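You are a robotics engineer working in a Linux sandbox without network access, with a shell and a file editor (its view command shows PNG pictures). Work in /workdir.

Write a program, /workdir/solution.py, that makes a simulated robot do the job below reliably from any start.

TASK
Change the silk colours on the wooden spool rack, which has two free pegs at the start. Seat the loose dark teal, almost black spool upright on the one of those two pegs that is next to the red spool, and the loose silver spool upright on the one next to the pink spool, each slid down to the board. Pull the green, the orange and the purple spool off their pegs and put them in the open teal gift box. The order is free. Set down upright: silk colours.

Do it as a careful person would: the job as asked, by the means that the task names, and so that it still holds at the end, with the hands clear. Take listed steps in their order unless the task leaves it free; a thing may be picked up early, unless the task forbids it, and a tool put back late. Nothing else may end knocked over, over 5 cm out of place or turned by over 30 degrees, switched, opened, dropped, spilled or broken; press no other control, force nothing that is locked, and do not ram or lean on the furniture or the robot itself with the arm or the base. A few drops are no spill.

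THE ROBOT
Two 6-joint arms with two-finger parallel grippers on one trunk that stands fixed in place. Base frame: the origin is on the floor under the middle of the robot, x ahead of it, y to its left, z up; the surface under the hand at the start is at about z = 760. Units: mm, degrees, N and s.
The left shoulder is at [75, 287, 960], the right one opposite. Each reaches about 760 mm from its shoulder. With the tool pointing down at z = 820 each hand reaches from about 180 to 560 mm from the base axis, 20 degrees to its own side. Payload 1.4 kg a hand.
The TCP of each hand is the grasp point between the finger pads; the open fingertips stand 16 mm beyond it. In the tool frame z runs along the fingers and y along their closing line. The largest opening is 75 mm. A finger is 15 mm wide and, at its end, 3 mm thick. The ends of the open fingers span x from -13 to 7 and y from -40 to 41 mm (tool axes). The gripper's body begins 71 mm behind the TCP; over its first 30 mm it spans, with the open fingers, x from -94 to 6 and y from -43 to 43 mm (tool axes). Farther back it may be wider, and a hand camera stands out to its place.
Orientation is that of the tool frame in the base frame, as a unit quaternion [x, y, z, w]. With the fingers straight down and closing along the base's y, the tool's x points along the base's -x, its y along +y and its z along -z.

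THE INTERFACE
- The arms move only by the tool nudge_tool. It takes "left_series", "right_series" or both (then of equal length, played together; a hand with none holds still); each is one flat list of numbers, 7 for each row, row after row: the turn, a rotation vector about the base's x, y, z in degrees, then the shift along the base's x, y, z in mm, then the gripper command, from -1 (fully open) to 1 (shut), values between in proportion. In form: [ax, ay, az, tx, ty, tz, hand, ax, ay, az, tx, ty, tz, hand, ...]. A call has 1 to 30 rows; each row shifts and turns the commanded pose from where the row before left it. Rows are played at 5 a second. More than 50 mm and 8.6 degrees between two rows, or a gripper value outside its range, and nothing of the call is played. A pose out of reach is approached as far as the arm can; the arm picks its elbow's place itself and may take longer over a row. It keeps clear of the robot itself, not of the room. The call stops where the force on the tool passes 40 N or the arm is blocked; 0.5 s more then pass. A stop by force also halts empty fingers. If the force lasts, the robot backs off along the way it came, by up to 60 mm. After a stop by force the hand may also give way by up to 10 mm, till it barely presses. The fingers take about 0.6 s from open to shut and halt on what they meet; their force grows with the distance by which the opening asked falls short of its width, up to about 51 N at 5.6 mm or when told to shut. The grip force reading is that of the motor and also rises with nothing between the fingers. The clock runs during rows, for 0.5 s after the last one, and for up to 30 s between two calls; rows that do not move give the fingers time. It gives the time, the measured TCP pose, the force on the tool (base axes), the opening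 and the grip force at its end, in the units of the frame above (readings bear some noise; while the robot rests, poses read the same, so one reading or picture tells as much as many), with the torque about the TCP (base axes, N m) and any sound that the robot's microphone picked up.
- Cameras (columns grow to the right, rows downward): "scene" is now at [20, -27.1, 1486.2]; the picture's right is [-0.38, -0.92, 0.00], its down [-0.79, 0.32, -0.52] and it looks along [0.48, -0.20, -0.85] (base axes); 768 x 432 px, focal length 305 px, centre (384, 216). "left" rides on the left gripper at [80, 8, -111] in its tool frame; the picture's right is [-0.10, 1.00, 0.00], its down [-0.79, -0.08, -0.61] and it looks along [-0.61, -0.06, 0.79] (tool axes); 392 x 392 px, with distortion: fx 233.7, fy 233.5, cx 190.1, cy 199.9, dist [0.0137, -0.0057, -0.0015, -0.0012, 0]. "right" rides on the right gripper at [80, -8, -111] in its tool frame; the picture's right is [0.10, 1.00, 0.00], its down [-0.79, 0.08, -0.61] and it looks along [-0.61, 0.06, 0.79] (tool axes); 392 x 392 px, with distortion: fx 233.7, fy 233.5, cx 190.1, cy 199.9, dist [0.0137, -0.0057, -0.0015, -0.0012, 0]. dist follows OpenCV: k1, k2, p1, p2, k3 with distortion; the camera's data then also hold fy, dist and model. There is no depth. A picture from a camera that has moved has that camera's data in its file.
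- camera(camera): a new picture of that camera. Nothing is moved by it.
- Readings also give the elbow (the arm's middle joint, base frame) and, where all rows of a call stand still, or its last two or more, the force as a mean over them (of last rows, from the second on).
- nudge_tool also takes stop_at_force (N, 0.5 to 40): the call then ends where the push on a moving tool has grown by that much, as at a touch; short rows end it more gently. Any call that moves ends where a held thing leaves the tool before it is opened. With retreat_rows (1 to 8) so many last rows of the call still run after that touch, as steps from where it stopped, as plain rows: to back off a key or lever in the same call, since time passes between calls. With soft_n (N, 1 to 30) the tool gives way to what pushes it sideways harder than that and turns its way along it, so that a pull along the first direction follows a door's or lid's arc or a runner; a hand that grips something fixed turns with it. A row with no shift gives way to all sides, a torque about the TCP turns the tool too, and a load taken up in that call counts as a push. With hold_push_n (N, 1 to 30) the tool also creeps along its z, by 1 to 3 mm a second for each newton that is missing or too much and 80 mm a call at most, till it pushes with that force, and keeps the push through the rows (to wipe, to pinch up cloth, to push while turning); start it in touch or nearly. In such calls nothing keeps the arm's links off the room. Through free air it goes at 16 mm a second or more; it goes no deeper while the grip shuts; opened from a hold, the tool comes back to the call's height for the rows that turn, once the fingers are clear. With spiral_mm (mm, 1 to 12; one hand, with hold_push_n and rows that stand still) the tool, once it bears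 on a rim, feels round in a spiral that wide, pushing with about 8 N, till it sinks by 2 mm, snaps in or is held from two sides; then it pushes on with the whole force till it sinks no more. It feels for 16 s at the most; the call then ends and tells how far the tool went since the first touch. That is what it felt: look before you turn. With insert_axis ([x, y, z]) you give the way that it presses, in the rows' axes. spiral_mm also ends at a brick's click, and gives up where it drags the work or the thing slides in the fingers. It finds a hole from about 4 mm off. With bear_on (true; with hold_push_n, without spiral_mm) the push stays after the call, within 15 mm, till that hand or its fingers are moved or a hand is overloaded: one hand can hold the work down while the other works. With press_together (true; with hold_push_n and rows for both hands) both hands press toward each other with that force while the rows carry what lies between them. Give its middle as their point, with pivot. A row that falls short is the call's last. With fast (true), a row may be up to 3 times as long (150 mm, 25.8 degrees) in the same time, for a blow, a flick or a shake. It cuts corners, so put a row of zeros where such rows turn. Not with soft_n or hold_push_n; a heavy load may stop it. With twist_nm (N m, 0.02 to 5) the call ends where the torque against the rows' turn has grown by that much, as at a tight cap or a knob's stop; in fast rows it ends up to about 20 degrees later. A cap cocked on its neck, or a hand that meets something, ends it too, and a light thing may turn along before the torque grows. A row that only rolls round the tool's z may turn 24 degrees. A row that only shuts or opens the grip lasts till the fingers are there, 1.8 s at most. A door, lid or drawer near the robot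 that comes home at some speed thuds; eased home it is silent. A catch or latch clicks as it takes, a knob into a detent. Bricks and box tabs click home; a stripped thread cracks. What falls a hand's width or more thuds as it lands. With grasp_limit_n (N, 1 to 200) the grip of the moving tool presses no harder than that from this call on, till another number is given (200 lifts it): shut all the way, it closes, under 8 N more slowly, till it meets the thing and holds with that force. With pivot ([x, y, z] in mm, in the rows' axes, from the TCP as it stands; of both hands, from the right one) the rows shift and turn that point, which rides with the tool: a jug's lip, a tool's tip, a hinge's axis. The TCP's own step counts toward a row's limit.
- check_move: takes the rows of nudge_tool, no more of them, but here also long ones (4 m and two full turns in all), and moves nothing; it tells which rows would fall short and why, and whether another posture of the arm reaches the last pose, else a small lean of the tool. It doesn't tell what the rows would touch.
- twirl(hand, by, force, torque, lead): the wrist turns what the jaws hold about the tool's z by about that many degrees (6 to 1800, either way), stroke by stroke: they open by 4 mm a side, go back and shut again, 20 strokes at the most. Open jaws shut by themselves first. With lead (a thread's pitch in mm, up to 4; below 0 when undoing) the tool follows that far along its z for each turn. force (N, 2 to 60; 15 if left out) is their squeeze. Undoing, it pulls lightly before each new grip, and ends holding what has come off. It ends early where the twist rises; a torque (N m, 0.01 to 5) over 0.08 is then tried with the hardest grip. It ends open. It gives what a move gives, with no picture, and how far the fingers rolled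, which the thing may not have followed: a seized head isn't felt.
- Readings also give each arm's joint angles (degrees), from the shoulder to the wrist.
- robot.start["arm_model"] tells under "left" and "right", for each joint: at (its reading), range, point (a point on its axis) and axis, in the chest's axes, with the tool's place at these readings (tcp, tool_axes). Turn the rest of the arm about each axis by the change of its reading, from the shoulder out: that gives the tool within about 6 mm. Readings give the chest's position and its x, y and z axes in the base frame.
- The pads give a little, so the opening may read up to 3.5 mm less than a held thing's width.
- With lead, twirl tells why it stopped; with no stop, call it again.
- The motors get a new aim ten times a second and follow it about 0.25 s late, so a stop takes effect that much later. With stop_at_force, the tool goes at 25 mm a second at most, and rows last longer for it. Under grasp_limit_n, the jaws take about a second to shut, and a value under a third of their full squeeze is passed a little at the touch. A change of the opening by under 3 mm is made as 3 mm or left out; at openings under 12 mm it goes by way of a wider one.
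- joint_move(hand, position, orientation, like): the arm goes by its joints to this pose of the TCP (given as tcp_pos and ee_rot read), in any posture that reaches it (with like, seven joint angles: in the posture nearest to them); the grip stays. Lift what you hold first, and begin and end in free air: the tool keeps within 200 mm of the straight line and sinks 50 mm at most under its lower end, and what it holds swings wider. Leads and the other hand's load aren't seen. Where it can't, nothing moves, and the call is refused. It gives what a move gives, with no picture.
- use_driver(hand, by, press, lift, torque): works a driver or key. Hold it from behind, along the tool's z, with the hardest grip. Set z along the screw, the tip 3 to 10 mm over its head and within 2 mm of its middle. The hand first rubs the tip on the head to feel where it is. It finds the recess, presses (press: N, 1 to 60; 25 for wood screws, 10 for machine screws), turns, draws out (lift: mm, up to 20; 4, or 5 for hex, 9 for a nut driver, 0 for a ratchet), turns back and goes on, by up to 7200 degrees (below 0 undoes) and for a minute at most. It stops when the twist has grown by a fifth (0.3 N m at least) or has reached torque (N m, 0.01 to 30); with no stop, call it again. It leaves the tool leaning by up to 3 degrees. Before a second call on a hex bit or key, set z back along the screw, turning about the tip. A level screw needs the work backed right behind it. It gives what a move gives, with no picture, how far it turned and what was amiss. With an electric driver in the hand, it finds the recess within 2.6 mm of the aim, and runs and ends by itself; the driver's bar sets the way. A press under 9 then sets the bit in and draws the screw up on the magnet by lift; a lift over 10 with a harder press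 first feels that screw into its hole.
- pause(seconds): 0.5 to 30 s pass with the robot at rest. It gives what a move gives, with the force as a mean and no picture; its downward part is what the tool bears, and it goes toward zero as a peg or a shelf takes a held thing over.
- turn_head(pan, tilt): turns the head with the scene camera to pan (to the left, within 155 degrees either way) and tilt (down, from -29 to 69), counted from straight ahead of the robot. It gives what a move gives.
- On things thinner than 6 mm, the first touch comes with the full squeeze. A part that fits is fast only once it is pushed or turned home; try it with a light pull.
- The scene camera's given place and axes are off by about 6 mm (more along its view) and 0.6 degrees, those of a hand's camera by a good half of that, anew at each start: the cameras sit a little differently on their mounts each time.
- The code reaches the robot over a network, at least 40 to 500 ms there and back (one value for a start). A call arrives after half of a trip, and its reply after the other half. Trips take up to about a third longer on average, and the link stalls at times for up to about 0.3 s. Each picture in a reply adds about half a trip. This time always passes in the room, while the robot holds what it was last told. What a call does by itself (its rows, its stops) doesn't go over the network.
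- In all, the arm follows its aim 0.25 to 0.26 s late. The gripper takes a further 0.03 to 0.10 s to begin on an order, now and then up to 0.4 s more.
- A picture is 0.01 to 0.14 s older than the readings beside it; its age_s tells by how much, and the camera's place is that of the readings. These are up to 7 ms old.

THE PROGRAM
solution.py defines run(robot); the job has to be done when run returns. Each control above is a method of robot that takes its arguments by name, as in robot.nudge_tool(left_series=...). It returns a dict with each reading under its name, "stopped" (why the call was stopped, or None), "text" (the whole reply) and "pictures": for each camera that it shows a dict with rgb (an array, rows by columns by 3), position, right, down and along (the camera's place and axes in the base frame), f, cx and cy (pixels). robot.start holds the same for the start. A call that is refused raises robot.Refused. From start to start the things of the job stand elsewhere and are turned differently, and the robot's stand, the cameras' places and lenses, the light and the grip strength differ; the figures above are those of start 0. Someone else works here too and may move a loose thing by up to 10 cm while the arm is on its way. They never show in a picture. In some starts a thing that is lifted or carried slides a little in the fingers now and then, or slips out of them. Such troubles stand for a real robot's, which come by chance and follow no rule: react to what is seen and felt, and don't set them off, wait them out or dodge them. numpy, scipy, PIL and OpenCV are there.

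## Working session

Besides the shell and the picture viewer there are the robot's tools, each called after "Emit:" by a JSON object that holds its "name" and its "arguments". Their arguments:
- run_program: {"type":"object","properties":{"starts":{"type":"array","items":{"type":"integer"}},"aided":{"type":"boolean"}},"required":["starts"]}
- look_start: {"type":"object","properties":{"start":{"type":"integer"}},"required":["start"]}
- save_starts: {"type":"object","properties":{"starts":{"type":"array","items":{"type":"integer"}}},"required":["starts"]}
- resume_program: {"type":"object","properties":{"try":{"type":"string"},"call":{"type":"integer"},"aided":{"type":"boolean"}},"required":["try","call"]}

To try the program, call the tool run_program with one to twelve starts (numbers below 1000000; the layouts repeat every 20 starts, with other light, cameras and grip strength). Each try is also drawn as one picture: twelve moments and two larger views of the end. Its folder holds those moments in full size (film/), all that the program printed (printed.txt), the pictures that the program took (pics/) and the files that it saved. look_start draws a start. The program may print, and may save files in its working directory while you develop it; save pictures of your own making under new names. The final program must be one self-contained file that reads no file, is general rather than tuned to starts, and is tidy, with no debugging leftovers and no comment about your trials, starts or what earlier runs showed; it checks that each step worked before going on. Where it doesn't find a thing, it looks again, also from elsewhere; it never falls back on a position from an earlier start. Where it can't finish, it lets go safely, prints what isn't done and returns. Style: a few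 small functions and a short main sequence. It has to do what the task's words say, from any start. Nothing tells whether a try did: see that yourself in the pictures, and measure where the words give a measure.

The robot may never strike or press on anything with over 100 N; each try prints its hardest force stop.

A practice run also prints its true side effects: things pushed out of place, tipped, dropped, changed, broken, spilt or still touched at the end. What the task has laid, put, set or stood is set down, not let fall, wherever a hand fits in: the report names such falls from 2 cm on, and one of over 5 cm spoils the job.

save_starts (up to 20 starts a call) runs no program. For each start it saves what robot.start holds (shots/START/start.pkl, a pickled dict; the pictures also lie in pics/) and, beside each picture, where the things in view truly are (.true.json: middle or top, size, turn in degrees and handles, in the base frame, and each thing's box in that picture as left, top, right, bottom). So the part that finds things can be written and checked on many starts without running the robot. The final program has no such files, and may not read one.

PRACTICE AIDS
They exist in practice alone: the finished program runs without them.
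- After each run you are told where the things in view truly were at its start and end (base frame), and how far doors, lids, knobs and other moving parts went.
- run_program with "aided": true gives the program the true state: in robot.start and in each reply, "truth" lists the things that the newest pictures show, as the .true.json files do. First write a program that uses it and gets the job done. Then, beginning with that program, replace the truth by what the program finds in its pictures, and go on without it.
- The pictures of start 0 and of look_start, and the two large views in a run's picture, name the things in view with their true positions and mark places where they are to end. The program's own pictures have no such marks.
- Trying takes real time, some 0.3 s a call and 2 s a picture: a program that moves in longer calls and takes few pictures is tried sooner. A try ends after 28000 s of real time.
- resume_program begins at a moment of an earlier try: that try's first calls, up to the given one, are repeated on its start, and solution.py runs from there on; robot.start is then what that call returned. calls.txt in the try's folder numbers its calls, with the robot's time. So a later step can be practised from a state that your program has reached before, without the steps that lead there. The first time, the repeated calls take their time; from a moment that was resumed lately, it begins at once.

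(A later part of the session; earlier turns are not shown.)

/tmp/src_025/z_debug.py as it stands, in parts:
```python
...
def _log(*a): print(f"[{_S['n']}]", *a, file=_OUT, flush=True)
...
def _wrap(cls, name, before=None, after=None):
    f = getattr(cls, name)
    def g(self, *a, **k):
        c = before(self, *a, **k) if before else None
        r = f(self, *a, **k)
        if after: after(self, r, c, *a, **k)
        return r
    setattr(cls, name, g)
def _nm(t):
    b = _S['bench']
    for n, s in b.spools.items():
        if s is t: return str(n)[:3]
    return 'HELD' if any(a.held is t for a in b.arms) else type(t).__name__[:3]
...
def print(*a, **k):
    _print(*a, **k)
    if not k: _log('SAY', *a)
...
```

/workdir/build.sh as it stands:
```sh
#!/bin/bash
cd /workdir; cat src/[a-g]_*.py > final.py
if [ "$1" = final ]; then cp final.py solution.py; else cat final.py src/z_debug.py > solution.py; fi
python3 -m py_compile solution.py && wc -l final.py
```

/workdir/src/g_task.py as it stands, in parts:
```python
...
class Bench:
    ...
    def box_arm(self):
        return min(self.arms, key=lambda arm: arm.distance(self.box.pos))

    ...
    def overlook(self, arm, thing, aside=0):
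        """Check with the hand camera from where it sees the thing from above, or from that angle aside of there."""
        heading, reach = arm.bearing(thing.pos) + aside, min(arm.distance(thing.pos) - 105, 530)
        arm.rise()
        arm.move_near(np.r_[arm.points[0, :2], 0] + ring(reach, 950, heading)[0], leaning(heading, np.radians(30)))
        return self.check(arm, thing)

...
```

```bash
cd /workdir && sed -i '/arm.set_opening(WIDE_OPEN)/d' src/g_task.py && diff -r /tmp/src_025 src; ./build.sh dev && cat >> solution.py <<'E'

def _all_views(b, r, c):
    _log('SAY INSPECT', r)
    for aside in (0.15, -0.15):
        fits = b.overlook(b.box_arm(), b.box, aside)
        print('aside', aside, {_nm(t): round(float(f), 2) for t, f in fits.items() if t is b.box or t in b.box.contents})
_wrap(Bench, 'inspect_box', None, _all_views)
E
python3 -m py_compile solution.py && echo ok
```

```text
diff -r /tmp/src_025/g_task.py src/g_task.py
114,116c114,116
<     def overlook(self, arm, thing):
<         """Check with the hand camera from where it sees the thing from above."""
<         heading, reach = arm.bearing(thing.pos), min(arm.distance(thing.pos) - 105, 530)
---
>     def overlook(self, arm, thing, aside=0):
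>         """Check with the hand camera from where it sees the thing from above, or from that angle aside of there."""
>         heading, reach = arm.bearing(thing.pos) + aside, min(arm.distance(thing.pos) - 105, 530)
130,131c130,132
<         """The names of the spools in the box that are seen to stand upright."""
<         self.call_in(self.box_arm())
---
>         """The names of the spools in the box that are seen to stand upright, from straight on or else from aside."""
>         arm, boxed, upright = self.box_arm(), set(filter(self.done, GIFTS)), set()
>         self.call_in(arm)
134,135c135,139
<         fits = self.overlook(self.box_arm(), self.box)
<         return [name for name in GIFTS if self.done(name) and fits.get(self.spools[name], 1) > SEEN]
---
>         for aside in (0, 0.15, -0.15):
>             if upright != boxed:
>                 fits = self.overlook(arm, self.box, aside)
>                 upright |= {name for name in boxed if fits.get(self.spools[name], 0) > SEEN}
>         return upright
1101 final.py
ok
```

Emit:
{"name": "run_program", "arguments": {"starts": [219,215,92,203]}}

```text
start 219: the program ran to its end; ended at 701 s after 385 calls; force stops 0; side effects: none; picture: runs/027_start219/film.png
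truly, at the start (base frame, mm): spare silk spool middle [465.0, -23.0, 788.0], turned 91.0 degrees; second front peg top [529.0, -49.0, 774.0], turned -135.0 degrees; spare silk spool middle [365.0, -28.0, 788.0], turned 149.0 degrees; fourth front peg top [461.0, -117.0, 774.0], turned -135.0 degrees; silk thread spool middle [540.0, -127.0, 802.0], turned -119.0 degrees; gift box middle [718.0, 91.0, 796.0], turned -110.0 degrees; silk thread spool middle [609.0, -59.0, 802.0], turned 147.0 degrees; silk thread spool middle [571.0, -93.0, 802.0], turned -166.0 degrees; silk thread spool middle [393.0, -183.0, 802.0], turned 100.0 degrees; silk thread spool middle [427.0, -153.0, 802.0], turned 53.0 degrees; silk thread spool middle [437.0, -228.0, 802.0], turned 22.0 degrees; silk thread spool middle [470.0, -196.0, 802.0], turned -25.0 degrees; silk thread spool middle [506.0, -159.0, 802.0], turned -72.0 degrees; silk thread spool middle [498.0, -83.0, 802.0], turned -41.0 degrees; glue cap middle [473.0, -262.0, 779.0], turned 49.0 degrees; spool rack middle [500.0, -122.0, 791.0], turned -135.0 degrees
truly, at the end (base frame, mm): spare silk spool middle [526.0, -51.0, 802.0], turned 74.0 degrees; second front peg top [529.0, -49.0, 774.0], turned -135.0 degrees; spare silk spool middle [460.0, -117.0, 802.0], turned 112.0 degrees; fourth front peg top [461.0, -117.0, 774.0], turned -135.0 degrees; silk thread spool middle [733.0, 105.0, 791.0], turned -82.0 degrees; gift box middle [702.0, 96.0, 796.0], turned -111.0 degrees; silk thread spool middle [704.0, 108.0, 791.0], turned 163.0 degrees; silk thread spool middle [709.0, 72.0, 791.0], turned -177.0 degrees; silk thread spool middle [564.0, -16.0, 802.0], turned -135.0 degrees; silk thread spool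 middle [498.0, -83.0, 802.0], turned -41.0 degrees; oval stone middle [257.0, -529.0, 765.0], turned -128.0 degrees; spool rack middle [500.0, -122.0, 791.0], turned -135.0 degrees; oval stone middle [277.0, -530.0, 765.0], turned -56.0 degrees; round stone middle [312.0, -496.0, 765.0], turned -10.0 degrees; round stone middle [307.0, -509.0, 765.0], turned -59.0 degrees; round stone middle [300.0, -524.0, 765.0], turned 12.0 degrees
aside 0.15 {'Box': 0.93, 'pur': 0.97, 'ora': 1.0, 'gre': 1.0}
aside -0.15 {'Box': 0.9, 'pur': 1.0, 'ora': 1.0, 'gre': 1.0}
All five spools are in their places.

start 215: the program ran to its end; ended at 550 s after 331 calls; force stops 0; side effects: none; picture: runs/027_start215/film.png
truly, at the start (base frame, mm): spare silk spool middle [444.0, 74.0, 788.0], turned 7.0 degrees; second front peg top [494.0, -13.0, 774.0], turned -135.0 degrees; spare silk spool middle [313.0, 12.0, 788.0], turned 37.0 degrees; fourth front peg top [426.0, -81.0, 774.0], turned -135.0 degrees; silk thread spool middle [505.0, -91.0, 802.0], turned -119.0 degrees; gift box middle [640.0, 127.0, 796.0], turned 39.0 degrees; silk thread spool middle [573.0, -24.0, 802.0], turned 147.0 degrees; silk thread spool middle [535.0, -58.0, 802.0], turned -166.0 degrees; silk thread spool middle [358.0, -147.0, 802.0], turned 100.0 degrees; silk thread spool middle [392.0, -118.0, 802.0], turned 53.0 degrees; silk thread spool middle [402.0, -193.0, 802.0], turned 22.0 degrees; silk thread spool middle [435.0, -161.0, 802.0], turned -25.0 degrees; silk thread spool middle [470.0, -124.0, 802.0], turned -72.0 degrees; glue cap middle [437.0, -226.0, 779.0], turned 49.0 degrees; silk thread spool middle [462.0, -48.0, 802.0], turned -41.0 degrees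; spool rack middle [465.0, -86.0, 791.0], turned -135.0 degrees
truly, at the end (base frame, mm): spare silk spool middle [495.0, -14.0, 802.0], turned -10.0 degrees; second front peg top [494.0, -13.0, 774.0], turned -135.0 degrees; spare silk spool middle [427.0, -81.0, 802.0], turned 18.0 degrees; fourth front peg top [426.0, -81.0, 774.0], turned -135.0 degrees; silk thread spool middle [659.0, 105.0, 791.0], turned -96.0 degrees; gift box middle [643.0, 128.0, 796.0], turned 40.0 degrees; silk thread spool middle [628.0, 116.0, 791.0], turned 116.0 degrees; silk thread spool middle [654.0, 145.0, 791.0], turned 169.0 degrees; oval stone middle [221.0, -494.0, 765.0], turned -128.0 degrees; oval stone middle [241.0, -495.0, 765.0], turned -56.0 degrees; round stone middle [277.0, -461.0, 765.0], turned -10.0 degrees; round stone middle [272.0, -474.0, 765.0], turned -59.0 degrees; round stone middle [264.0, -489.0, 765.0], turned 12.0 degrees; oval stone middle [247.0, -512.0, 765.0], turned -125.0 degrees; stone tray middle [255.0, -502.0, 767.0], turned -135.0 degrees; round stone middle [261.0, -513.0, 765.0], turned 25.0 degrees
truly, parts that move: glue gun trigger turns from 0 (shut) to 22 (open) degrees: -0 at the start, -0 to -0 on the way, -0 at the end; kitchen scale tare button slides from 0 (shut) to 2 (open) mm: -0 at the start, -0 to -0 on the way, -0 at the end
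aside 0.15 {'Box': 0.93, 'pur': 0.86, 'ora': 0.95, 'gre': 0.95}
aside -0.15 {'Box': 0.97, 'pur': 0.88, 'ora': 0.79, 'gre': 1.0}
All five spools are in their places.

start 92: the program ran to its end; ended at 1422 s after 658 calls; force stops 0; side effects: none; picture: runs/027_start92/film.png
truly, at the start (base frame, mm): spare silk spool middle [532.0, 64.0, 788.0], turned 7.0 degrees; second front peg top [600.0, -49.0, 774.0], turned -135.0 degrees; spare silk spool middle [419.0, -112.0, 788.0], turned 149.0 degrees; fourth front peg top [532.0, -117.0, 774.0], turned -135.0 degrees; silk thread spool middle [611.0, -127.0, 802.0], turned -119.0 degrees; gift box middle [742.0, 27.0, 796.0], turned -40.0 degrees; silk thread spool middle [679.0, -59.0, 802.0], turned 147.0 degrees; silk thread spool middle [641.0, -93.0, 802.0], turned -166.0 degrees; silk thread spool middle [464.0, -183.0, 802.0], turned 100.0 degrees; silk thread spool middle [498.0, -153.0, 802.0], turned 53.0 degrees; silk thread spool middle [508.0, -228.0, 802.0], turned 22.0 degrees; silk thread spool middle [541.0, -196.0, 802.0], turned -25.0 degrees; silk thread spool middle [568.0, -83.0, 802.0], turned -41.0 degrees; silk thread spool middle [576.0, -159.0, 802.0], turned -72.0 degrees; spool rack middle [571.0, -122.0, 791.0], turned -135.0 degrees
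truly, at the end (base frame, mm): spare silk spool middle [599.0, -49.0, 802.0], turned -4.0 degrees; second front peg top [600.0, -49.0, 774.0], turned -135.0 degrees; spare silk spool middle [532.0, -117.0, 802.0], turned 150.0 degrees; fourth front peg top [532.0, -117.0, 774.0], turned -135.0 degrees; silk thread spool middle [718.0, 24.0, 791.0], turned -100.0 degrees; gift box middle [730.0, 36.0, 796.0], turned -40.0 degrees; silk thread spool middle [749.0, 56.0, 791.0], turned 166.0 degrees; silk thread spool middle [747.0, 10.0, 791.0], turned -106.0 degrees; oval stone middle [327.0, -529.0, 765.0], turned -128.0 degrees; oval stone middle [353.0, -547.0, 765.0], turned -125.0 degrees; round stone middle [378.0, -509.0, 765.0], turned -59.0 degrees; round stone middle [371.0, -524.0, 765.0], turned 12.0 degrees; stone tray middle [361.0, -537.0, 767.0], turned -135.0 degrees; round stone middle [367.0, -548.0, 765.0], turned 25.0 degrees; steel dish middle [463.0, -619.0, 776.0], turned -135.0 degrees; silk thread spool middle [463.0, -183.0, 802.0], turned 100.0 degrees
Starting afresh, since a place is out of the left arm's reach
aside 0.15 {'Box': 0.96, 'pur': 1.0, 'ora': 0.86, 'gre': 0.88}
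aside -0.15 {'Box': 0.88, 'pur': 0.94, 'ora': 0.8, 'gre': 0.94}
All five spools are in their places.

start 203: the program ran to its end; ended at 674 s after 415 calls; force stops 0; side effects: none; picture: runs/027_start203/film.png
truly, at the start (base frame, mm): spare silk spool middle [570.0, 117.0, 788.0], turned 120.0 degrees; second front peg top [564.0, -13.0, 774.0], turned -135.0 degrees; spare silk spool middle [453.0, -35.0, 788.0], turned -134.0 degrees; fourth front peg top [497.0, -81.0, 774.0], turned -135.0 degrees; silk thread spool middle [575.0, -91.0, 802.0], turned -119.0 degrees; gift box middle [707.0, 84.0, 796.0], turned -125.0 degrees; silk thread spool middle [644.0, -24.0, 802.0], turned 147.0 degrees; silk thread spool middle [606.0, -58.0, 802.0], turned -166.0 degrees; silk thread spool middle [428.0, -147.0, 802.0], turned 100.0 degrees; silk thread spool middle [462.0, -118.0, 802.0], turned 53.0 degrees; silk thread spool middle [473.0, -193.0, 802.0], turned 22.0 degrees; silk thread spool middle [505.0, -161.0, 802.0], turned -25.0 degrees; silk thread spool middle [541.0, -124.0, 802.0], turned -72.0 degrees; glue cap middle [508.0, -226.0, 779.0], turned 49.0 degrees; silk thread spool middle [533.0, -48.0, 802.0], turned -41.0 degrees; spool rack middle [535.0, -86.0, 791.0], turned -135.0 degrees
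truly, at the end (base frame, mm): spare silk spool middle [566.0, -14.0, 802.0], turned 93.0 degrees; second front peg top [564.0, -13.0, 774.0], turned -135.0 degrees; spare silk spool middle [497.0, -81.0, 802.0], turned -141.0 degrees; fourth front peg top [497.0, -81.0, 774.0], turned -135.0 degrees; silk thread spool middle [738.0, 100.0, 791.0], turned -76.0 degrees; gift box middle [704.0, 95.0, 796.0], turned -125.0 degrees; silk thread spool middle [707.0, 105.0, 791.0], turned 141.0 degrees; silk thread spool middle [709.0, 67.0, 791.0], turned 157.0 degrees; oval stone middle [292.0, -494.0, 765.0], turned -128.0 degrees; oval stone middle [312.0, -495.0, 765.0], turned -56.0 degrees; oval stone middle [318.0, -512.0, 765.0], turned -125.0 degrees; round stone middle [335.0, -489.0, 765.0], turned 12.0 degrees; stone tray middle [325.0, -502.0, 767.0], turned -135.0 degrees; round stone middle [348.0, -461.0, 765.0], turned -10.0 degrees; round stone middle [331.0, -513.0, 765.0], turned 25.0 degrees; round stone middle [361.0, -513.0, 765.0], turned -66.0 degrees
truly, parts that move: glue stick slides from 0 (shut) to 55 (open) mm: 0 at the start, 0 to 0 on the way, 0 at the end
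aside 0.15 {'Box': 0.98, 'pur': 0.75, 'ora': 0.96, 'gre': 0.94}
aside -0.15 {'Box': 0.86, 'pur': 0.77, 'ora': 0.95, 'gre': 0.98}
All five spools are in their places.
```

```bash
cd /workdir && grep -v "  look \|  opening" runs/027_start92/out.txt | cut -c1-190; echo; grep -n -B7 -A3 "Starting afresh" runs/027_start92/out.txt | cut -c1-200
```

```text
[4] SURVEY board [ 568.2 -124.6  760. ] box [738.3  22.4 760. ] {'purple': [608.0, -131.0], 'orange': [639.0, -98.0], 'green': [677.0, -64.0], 'teal': [528.0, 59.0], 'silver': [415.0, -116.0
[10] TAKE left teal 45 -27 [530.3  61.5 760. ] t 38.5
[42]   room 7.8
[42] PUT Peg [597.8 -52.  774. ] [0. 0. 0.] -45 t 102.7
[74] TAKE right silver 21 28 [ 416.6 -113.8  760. ] t 151.9
[101]   room 10.0
[101] PUT Peg [ 529.4 -119.3  774. ] [0. 0. 0.] 21 t 209.0
[124] SLIDE [-100   84    0]
[163] SURVEY board [ 568.2 -124.6  760. ] box [639.8 105.6 760. ] {'purple': [609.0, -130.0], 'orange': [640.0, -97.0], 'green': [678.0, -62.0], 'silver': [528.0, -120.0], 'teal': [598.0, -5
[163] TAKE right purple 37 17 [ 609.  -130.2  774. ] t 333.9
[189]   room -99.0
[189] PUT Board [ 384.2 -151.3  760. ] [-150.  110.   -0.] 31 t 408.6
[216] TAKE left purple 41 -54 [ 386. -150.  760.] t 453.4
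[244]   room 1.5
[244] PUT Box [632.2  91.9 763. ] [-15.  -0.   3.] -55 t 527.6
[281] TAKE right orange 49 -5 [638.3 -96.8 774. ] t 587.4
[309]   room -99.0
[309] PUT Board [ 384.2 -151.3  760. ] [-150.  110.   -0.] 31 t 664.5
[338] TAKE left orange 45 -54 [ 385.  -150.3  760. ] t 712.3
[372]   room 0.7
[372] PUT Box [658.   76.4 763. ] [-10. -30.   3.] -31 t 793.5
[401] TAKE left green 61 -30 [676.5 -62.7 774. ] t 841.8
[423]   room -2.6
[423] PUT Board [555.3  17.  760. ] [ 90. 110.   0.] -90 t 910.0
[454] TAKE left green 33 -30 [557.   17.5 760. ] t 964.4
[481]   room -1.1
[481] PUT Box [636.3 126.8 763. ] [15. 21.  3.] -31 t 1043.0
[493] SAY Starting afresh, since a place is out of the left arm's reach
[497] SURVEY board [ 568.2 -124.6  760. ] box [641.7 103.8 760. ] {'silver': [528.0, -120.0], 'teal': [597.0, -51.0], 'purple': [630.0, 93.0], 'orange': [658.0, 79.0]} 11 {'red': 11, 'pink':
[500]   room -2.7
[500] PUT Board [ 384.2 -151.3  760. ] [-150.  110.    0.] -39 t 1085.0
[533] TAKE left green 49 -55 [ 381.6 -153.   760. ] t 1138.8
[560]   room 0.5
[560] PUT Box [663.8 121.7 763. ] [27. -3.  3.] 17 t 1215.7
[606] SURVEY board [ 568.2 -124.6  760. ] box [641.5 106.1 760. ] {'silver': [528.0, -120.0], 'teal': [597.0, -51.0], 'purple': [630.0, 95.0], 'orange': [657.0, 81.0], 'green': [660.0, 126.0
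[606] SLIDE [ 84.9 -74.5   0. ]
[648] SURVEY board [ 568.2 -124.6  760. ] box [727.6  31.5 760. ] {'silver': [528.0, -120.0], 'teal': [597.0, -52.0], 'purple': [716.0, 20.0], 'orange': [743.0, 6.0], 'green': [747.0, 51.0]}
[653] SAY INSPECT {'orange', 'purple', 'green'}
[655] SAY aside 0.15 {'Box': 0.96, 'pur': 1.0, 'ora': 0.86, 'gre': 0.88}
[657] SAY aside -0.15 {'Box': 0.88, 'pur': 0.94, 'ora': 0.8, 'gre': 0.94}
[658] SAY All five spools are in their places.
[658] END clock 1421.8 cpu 253.83391546

133-[473]   look l [552.9  19.7 810.5] d [0.1 0.4 0.3] Boa9 Box8 sil9 tea9 red9 gre9 
134-[474]   opening 0 -> 27.8 force 26.6 [552.9  19.7 810.4]
135-[481]   room -1.1
136-[481] PUT Box [636.3 126.8 763. ] [15. 21.  3.] -31 t 1043.0
137-[483]   look l [627.4 126.5 913.7] d [-4.3 -1.  -3.8] Boa7 Box9 Peg9 Peg8 tea9 red9 pur9 ora9 held f1.0 [24.  -0.  44.1] 32.6 op 27.8
138-[488]   look l [631.  131.6 911.9] d [-2.1  3.4 -2.2] Boa6 Box9 Peg9 Peg9 tea9 red9 pur9 ora9 held f1.0 [23.9 -0.  44.2] 32.5 op 27.8
139-[493]   look l [628.5 129.4 906.7] d [-3.9  0.7 -0.9] Boa6 Box9 Peg9 Peg8 tea9 red9 pur9 ora9 held f1.0 [24.  -0.  44.2] 32.6 op 27.8
140:[493] SAY Starting afresh, since a place is out of the left arm's reach
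141-[497] SURVEY board [ 568.2 -124.6  760. ] box [641.7 103.8 760. ] {'silver': [528.0, -120.0], 'teal': [597.0, -51.0], 'purple': [630.0, 93.0], 'orange': [658.0, 79.0]} 11 {'red': 11, 'pink': 7, 'p
142-[500]   look l [472.6 -39.3 953.3] d [6.5 0.1 5.3] Boa9 Box8 Peg9 Peg9 pin9 sil9 tea9 red9 ora9 held f1.0 [23.5 -0.  44.6] 32.0 op 27.5
143-[500]   room -2.7
```

```bash
cd /workdir && sed -n 655,753p final.py
```

```text
TILTS = np.radians(np.arange(5, 62, 4))
TURNS = np.radians(np.arange(-60, 61, 12))
GRASP_POINT = np.array([0, 0, 6.0])
TAKE_PLAY, RELEASE_PLAY, PINCH_OPENING = 16, 4.5, 26
AMPLE, UNREACHABLE = 10.0, -99.0


def grasp_at(tilt, depth, radius):
    """The grasp with the tool tilted from the spool's axis, at a depth below its top."""
    rot = leaning(0, tilt).T
    grasp = Spool(GRASP_POINT - (SPOOL_HEIGHT - depth) * rot[:, 2], rot)
    grasp.radius = radius
    return grasp


def tool_pose(grasp, foot, heading):
    """Where the tool has to be for the grasped spool to stand upright on foot."""
    rot = turn(np.multiply.outer(heading, UP)) @ grasp.rot.T
    return foot - rot @ grasp.pos, rot


def room(arm, pos, rot, cloud, things):
    """For rows of tool poses, how far the cloud stays from the things, and the arm from its limits on the way down."""
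    result, spare = np.full(len(pos), UNREACHABLE), arm.inverse(pos * [1, 1, 0] + TRAVEL * UP, rot)[1]
    if (able := spare > 0).any():
        spare[able] = np.minimum(spare[able], arm.inverse(pos[able], rot[able])[1])
    able = spare > 0
    points = pos[able, None] + cloud @ rot[able].mT
    low, gaps = points[..., 2] < TABLE + BOX[2] + AMPLE, np.minimum(points[..., 2] - TABLE, AMPLE)
    if low.any():
        middle = pos[able].mean(0)
        near = [t for t in things if t.gap(middle) < 200 + np.abs(pos[able] - middle).max()]
        gaps[low] = np.min([t.gap(points[low]) for t in near] + [gaps[low]], 0)
    result[able] = np.minimum(gaps.min(1, initial=AMPLE), np.interp(spare[able], [0, 9, 20], [-2, -1, AMPLE]))
    return result


def rate_spots(arm, grasp, feet, play, things):
    """Headings, and the room that the hand has with each (rows) at each foot (columns)."""
    headings = arm.bearing(feet.mean(0)) + TURNS
    pos, rot = tool_pose(grasp, np.tile(feet, (len(TURNS), 1)), np.repeat(headings, len(feet)))
    cloud = np.vstack([arm.cloud(2 * grasp.radius + play), grasp.waist()])
    rooms = room(arm, pos, rot, cloud, things).reshape(len(TURNS), -1)
    return headings, np.minimum(rooms, AMPLE - 2 * np.abs(TURNS)[:, None])


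def best_spot(arm, grasp, feet, play, things):
    """The room, the foot and the heading of the best of these places."""
    if not len(feet):
        raise Trouble("there is no free place on the table")
    headings, rooms = rate_spots(arm, grasp, feet, play, things)
    h, k = np.unravel_index(rooms.argmax(), rooms.shape)
    return rooms[h, k], feet[k], headings[h]


def best_spot_in(box, arm, grasp, things, more):
    """Like best_spot inside the box, but leaving the most room for so many more spools (two at most)."""
    half = 6 if more else 10
    cells, pitch = grid(*[np.arange(-half, half + 1)] * 2), 30 / half
    feet = box.world(np.c_[pitch * cells, np.full(len(cells), FLOOR)])
    headings, rooms = rate_spots(arm, grasp, feet, RELEASE_PLAY, things)
    cloud = np.vstack([*Fingers(2 * grasp.radius + RELEASE_PLAY).clouds(), grasp.waist()])
    clouds = [pos + cloud @ rot.T for pos, rot in zip(*tool_pose(grasp, np.zeros(3), headings))]
    clouds = [points[points[:, 2] < BOX[2] + AMPLE] for points in clouds]
    rooms = np.minimum(rooms, [box.gap_inside(feet[:, None] + points).min(1) for points in clouds])
    alone = outlook = rooms.max(0)
    if more and alone.max() > UNREACHABLE:
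        apart = pitch * grid(*[np.arange(-2 * half, 2 * half + 1)] * 2, [0]) @ box.rot.T
        index = (cells[None] - cells[:, None] + 2 * half) @ [4 * half + 1, 1]
        beside = [grasp.gap(grasp.world(apart[:, None] + points)).min(1)[index] for points in clouds]
        second = np.float32(np.minimum(beside, rooms[:, None]))  # heading, earlier foot, later foot
        pairs = second.max(0)
        if more > 1:
            pairs = np.minimum(pairs, [np.minimum(second[:, [k]], second).max((0, 2)) for k in range(len(feet))])
        outlook = np.minimum(alone, pairs.max(1))
    k = (outlook + 0.05 * alone).argmax()
    return outlook[k], feet[k], headings[rooms[:, k].argmax()]


def best_pinch(box, arm, shift, things):
    """The room and the tool pose, in the box's frame, to hold a wall with before and after the shift."""
    way, side, along, tilt = grid(ALL_ROUND[::3], [-1, 1], np.arange(-36, 10, 4), np.radians(np.arange(9, 70, 4))).T
    rot = np.array([leaning(*angles) for angles in zip(way, tilt)])
    on_wall = np.c_[along, side * (BOX[1] - WALL) / 2, np.full(len(way), BOX[2] - 7)]
    pos = apply(turn(np.outer(way, UP)), on_wall) - rot @ GRASP_POINT
    others = [t for t in things if t not in (box, *box.contents)]
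    rooms = np.minimum(room(arm, box.world(pos), box.rot @ rot, arm.cloud(PINCH_OPENING), things),
                       room(arm, box.world(pos) + shift, box.rot @ rot, arm.cloud(PINCH_OPENING), others))
    best = (np.minimum(rooms, 5) - 2 * tilt - 0.02 * np.abs(along)).argmax()
    return rooms[best], pos[best], rot[best]


# The job.

SEATS = {"teal": "red", "silver": "pink"}  # each loose spool and the neighbour of its peg
GIFTS = ("purple", "orange", "green")
HEAD_POSES = [(0, 56), (18, 52), (-18, 60)]
SEEN = 0.5  # share of an outline that must fit
GRIP = 25  # N
```

```bash
cd /workdir && ./build.sh final && cp solution.py /tmp/final_028.py && awk 'length>120' solution.py | wc -l && python3 -m pyflakes solution.py 2>/dev/null; grep -n "open(\|truth\|pickle\|imwrite" solution.py; timeout 550 python3 t63.py 2>&1 | tail -12; cmp solution.py /tmp/final_028.py && echo unchanged
```

```text
1101 final.py
0
unchanged
```

```bash
cd /workdir && cat t63.py
```

```text
# give-up paths with a fake robot that replays one real head picture
exec(open('dev.py').read())
import sys,io,contextlib,collections
d='runs/024_start120'; st,LOG,PLAY=load_run('024_start120'); scene=pickle.load(open(sorted(glob.glob(d+'/scene*.pkl'),key=lambda f:int(f.split('scene')[1][:-4]))[0],'rb'))
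class R(Rb):
    class Refused(Exception): pass
    def turn_head(s,**k): pass
    def camera(s,camera):
        p=scene if camera=='scene' else dict(st['pictures'][camera])
        return dict(pictures={camera:dict(p,rgb=p['rgb']*0+90) if s.blind==camera or s.blind=='hands' and camera!='scene' else p})
def play(a,cmds,**k): a.joints=a.command=cmds[-1]; a.opening=(1-a.grip)*37.5
Arm.play=play; fb=find_block; cache={}
def quick(v,k):
    if mode=='nobox' and k is Box or mode=='boxlate' and k is Box and not cache.setdefault('n',[]).append(1) and len(cache['n'])<2: raise Trouble('the box is not to be seen')
    key=(k,mode=='scene')
    if key not in cache:
        try: cache[key]=fb(v,k)
        except Trouble as t: cache[key]=t
    if isinstance(cache[key],Trouble): raise cache[key]
    return copy.deepcopy(cache[key])
find_block=quick
for mode in sys.argv[1:]:
    r=R(st); r.blind=mode; out=io.StringIO(); t=time.time()
    with contextlib.redirect_stdout(out): run(r)
    print(mode,round(time.time()-t),dict(collections.Counter(out.getvalue().strip().split('\n'))),flush=True)
```

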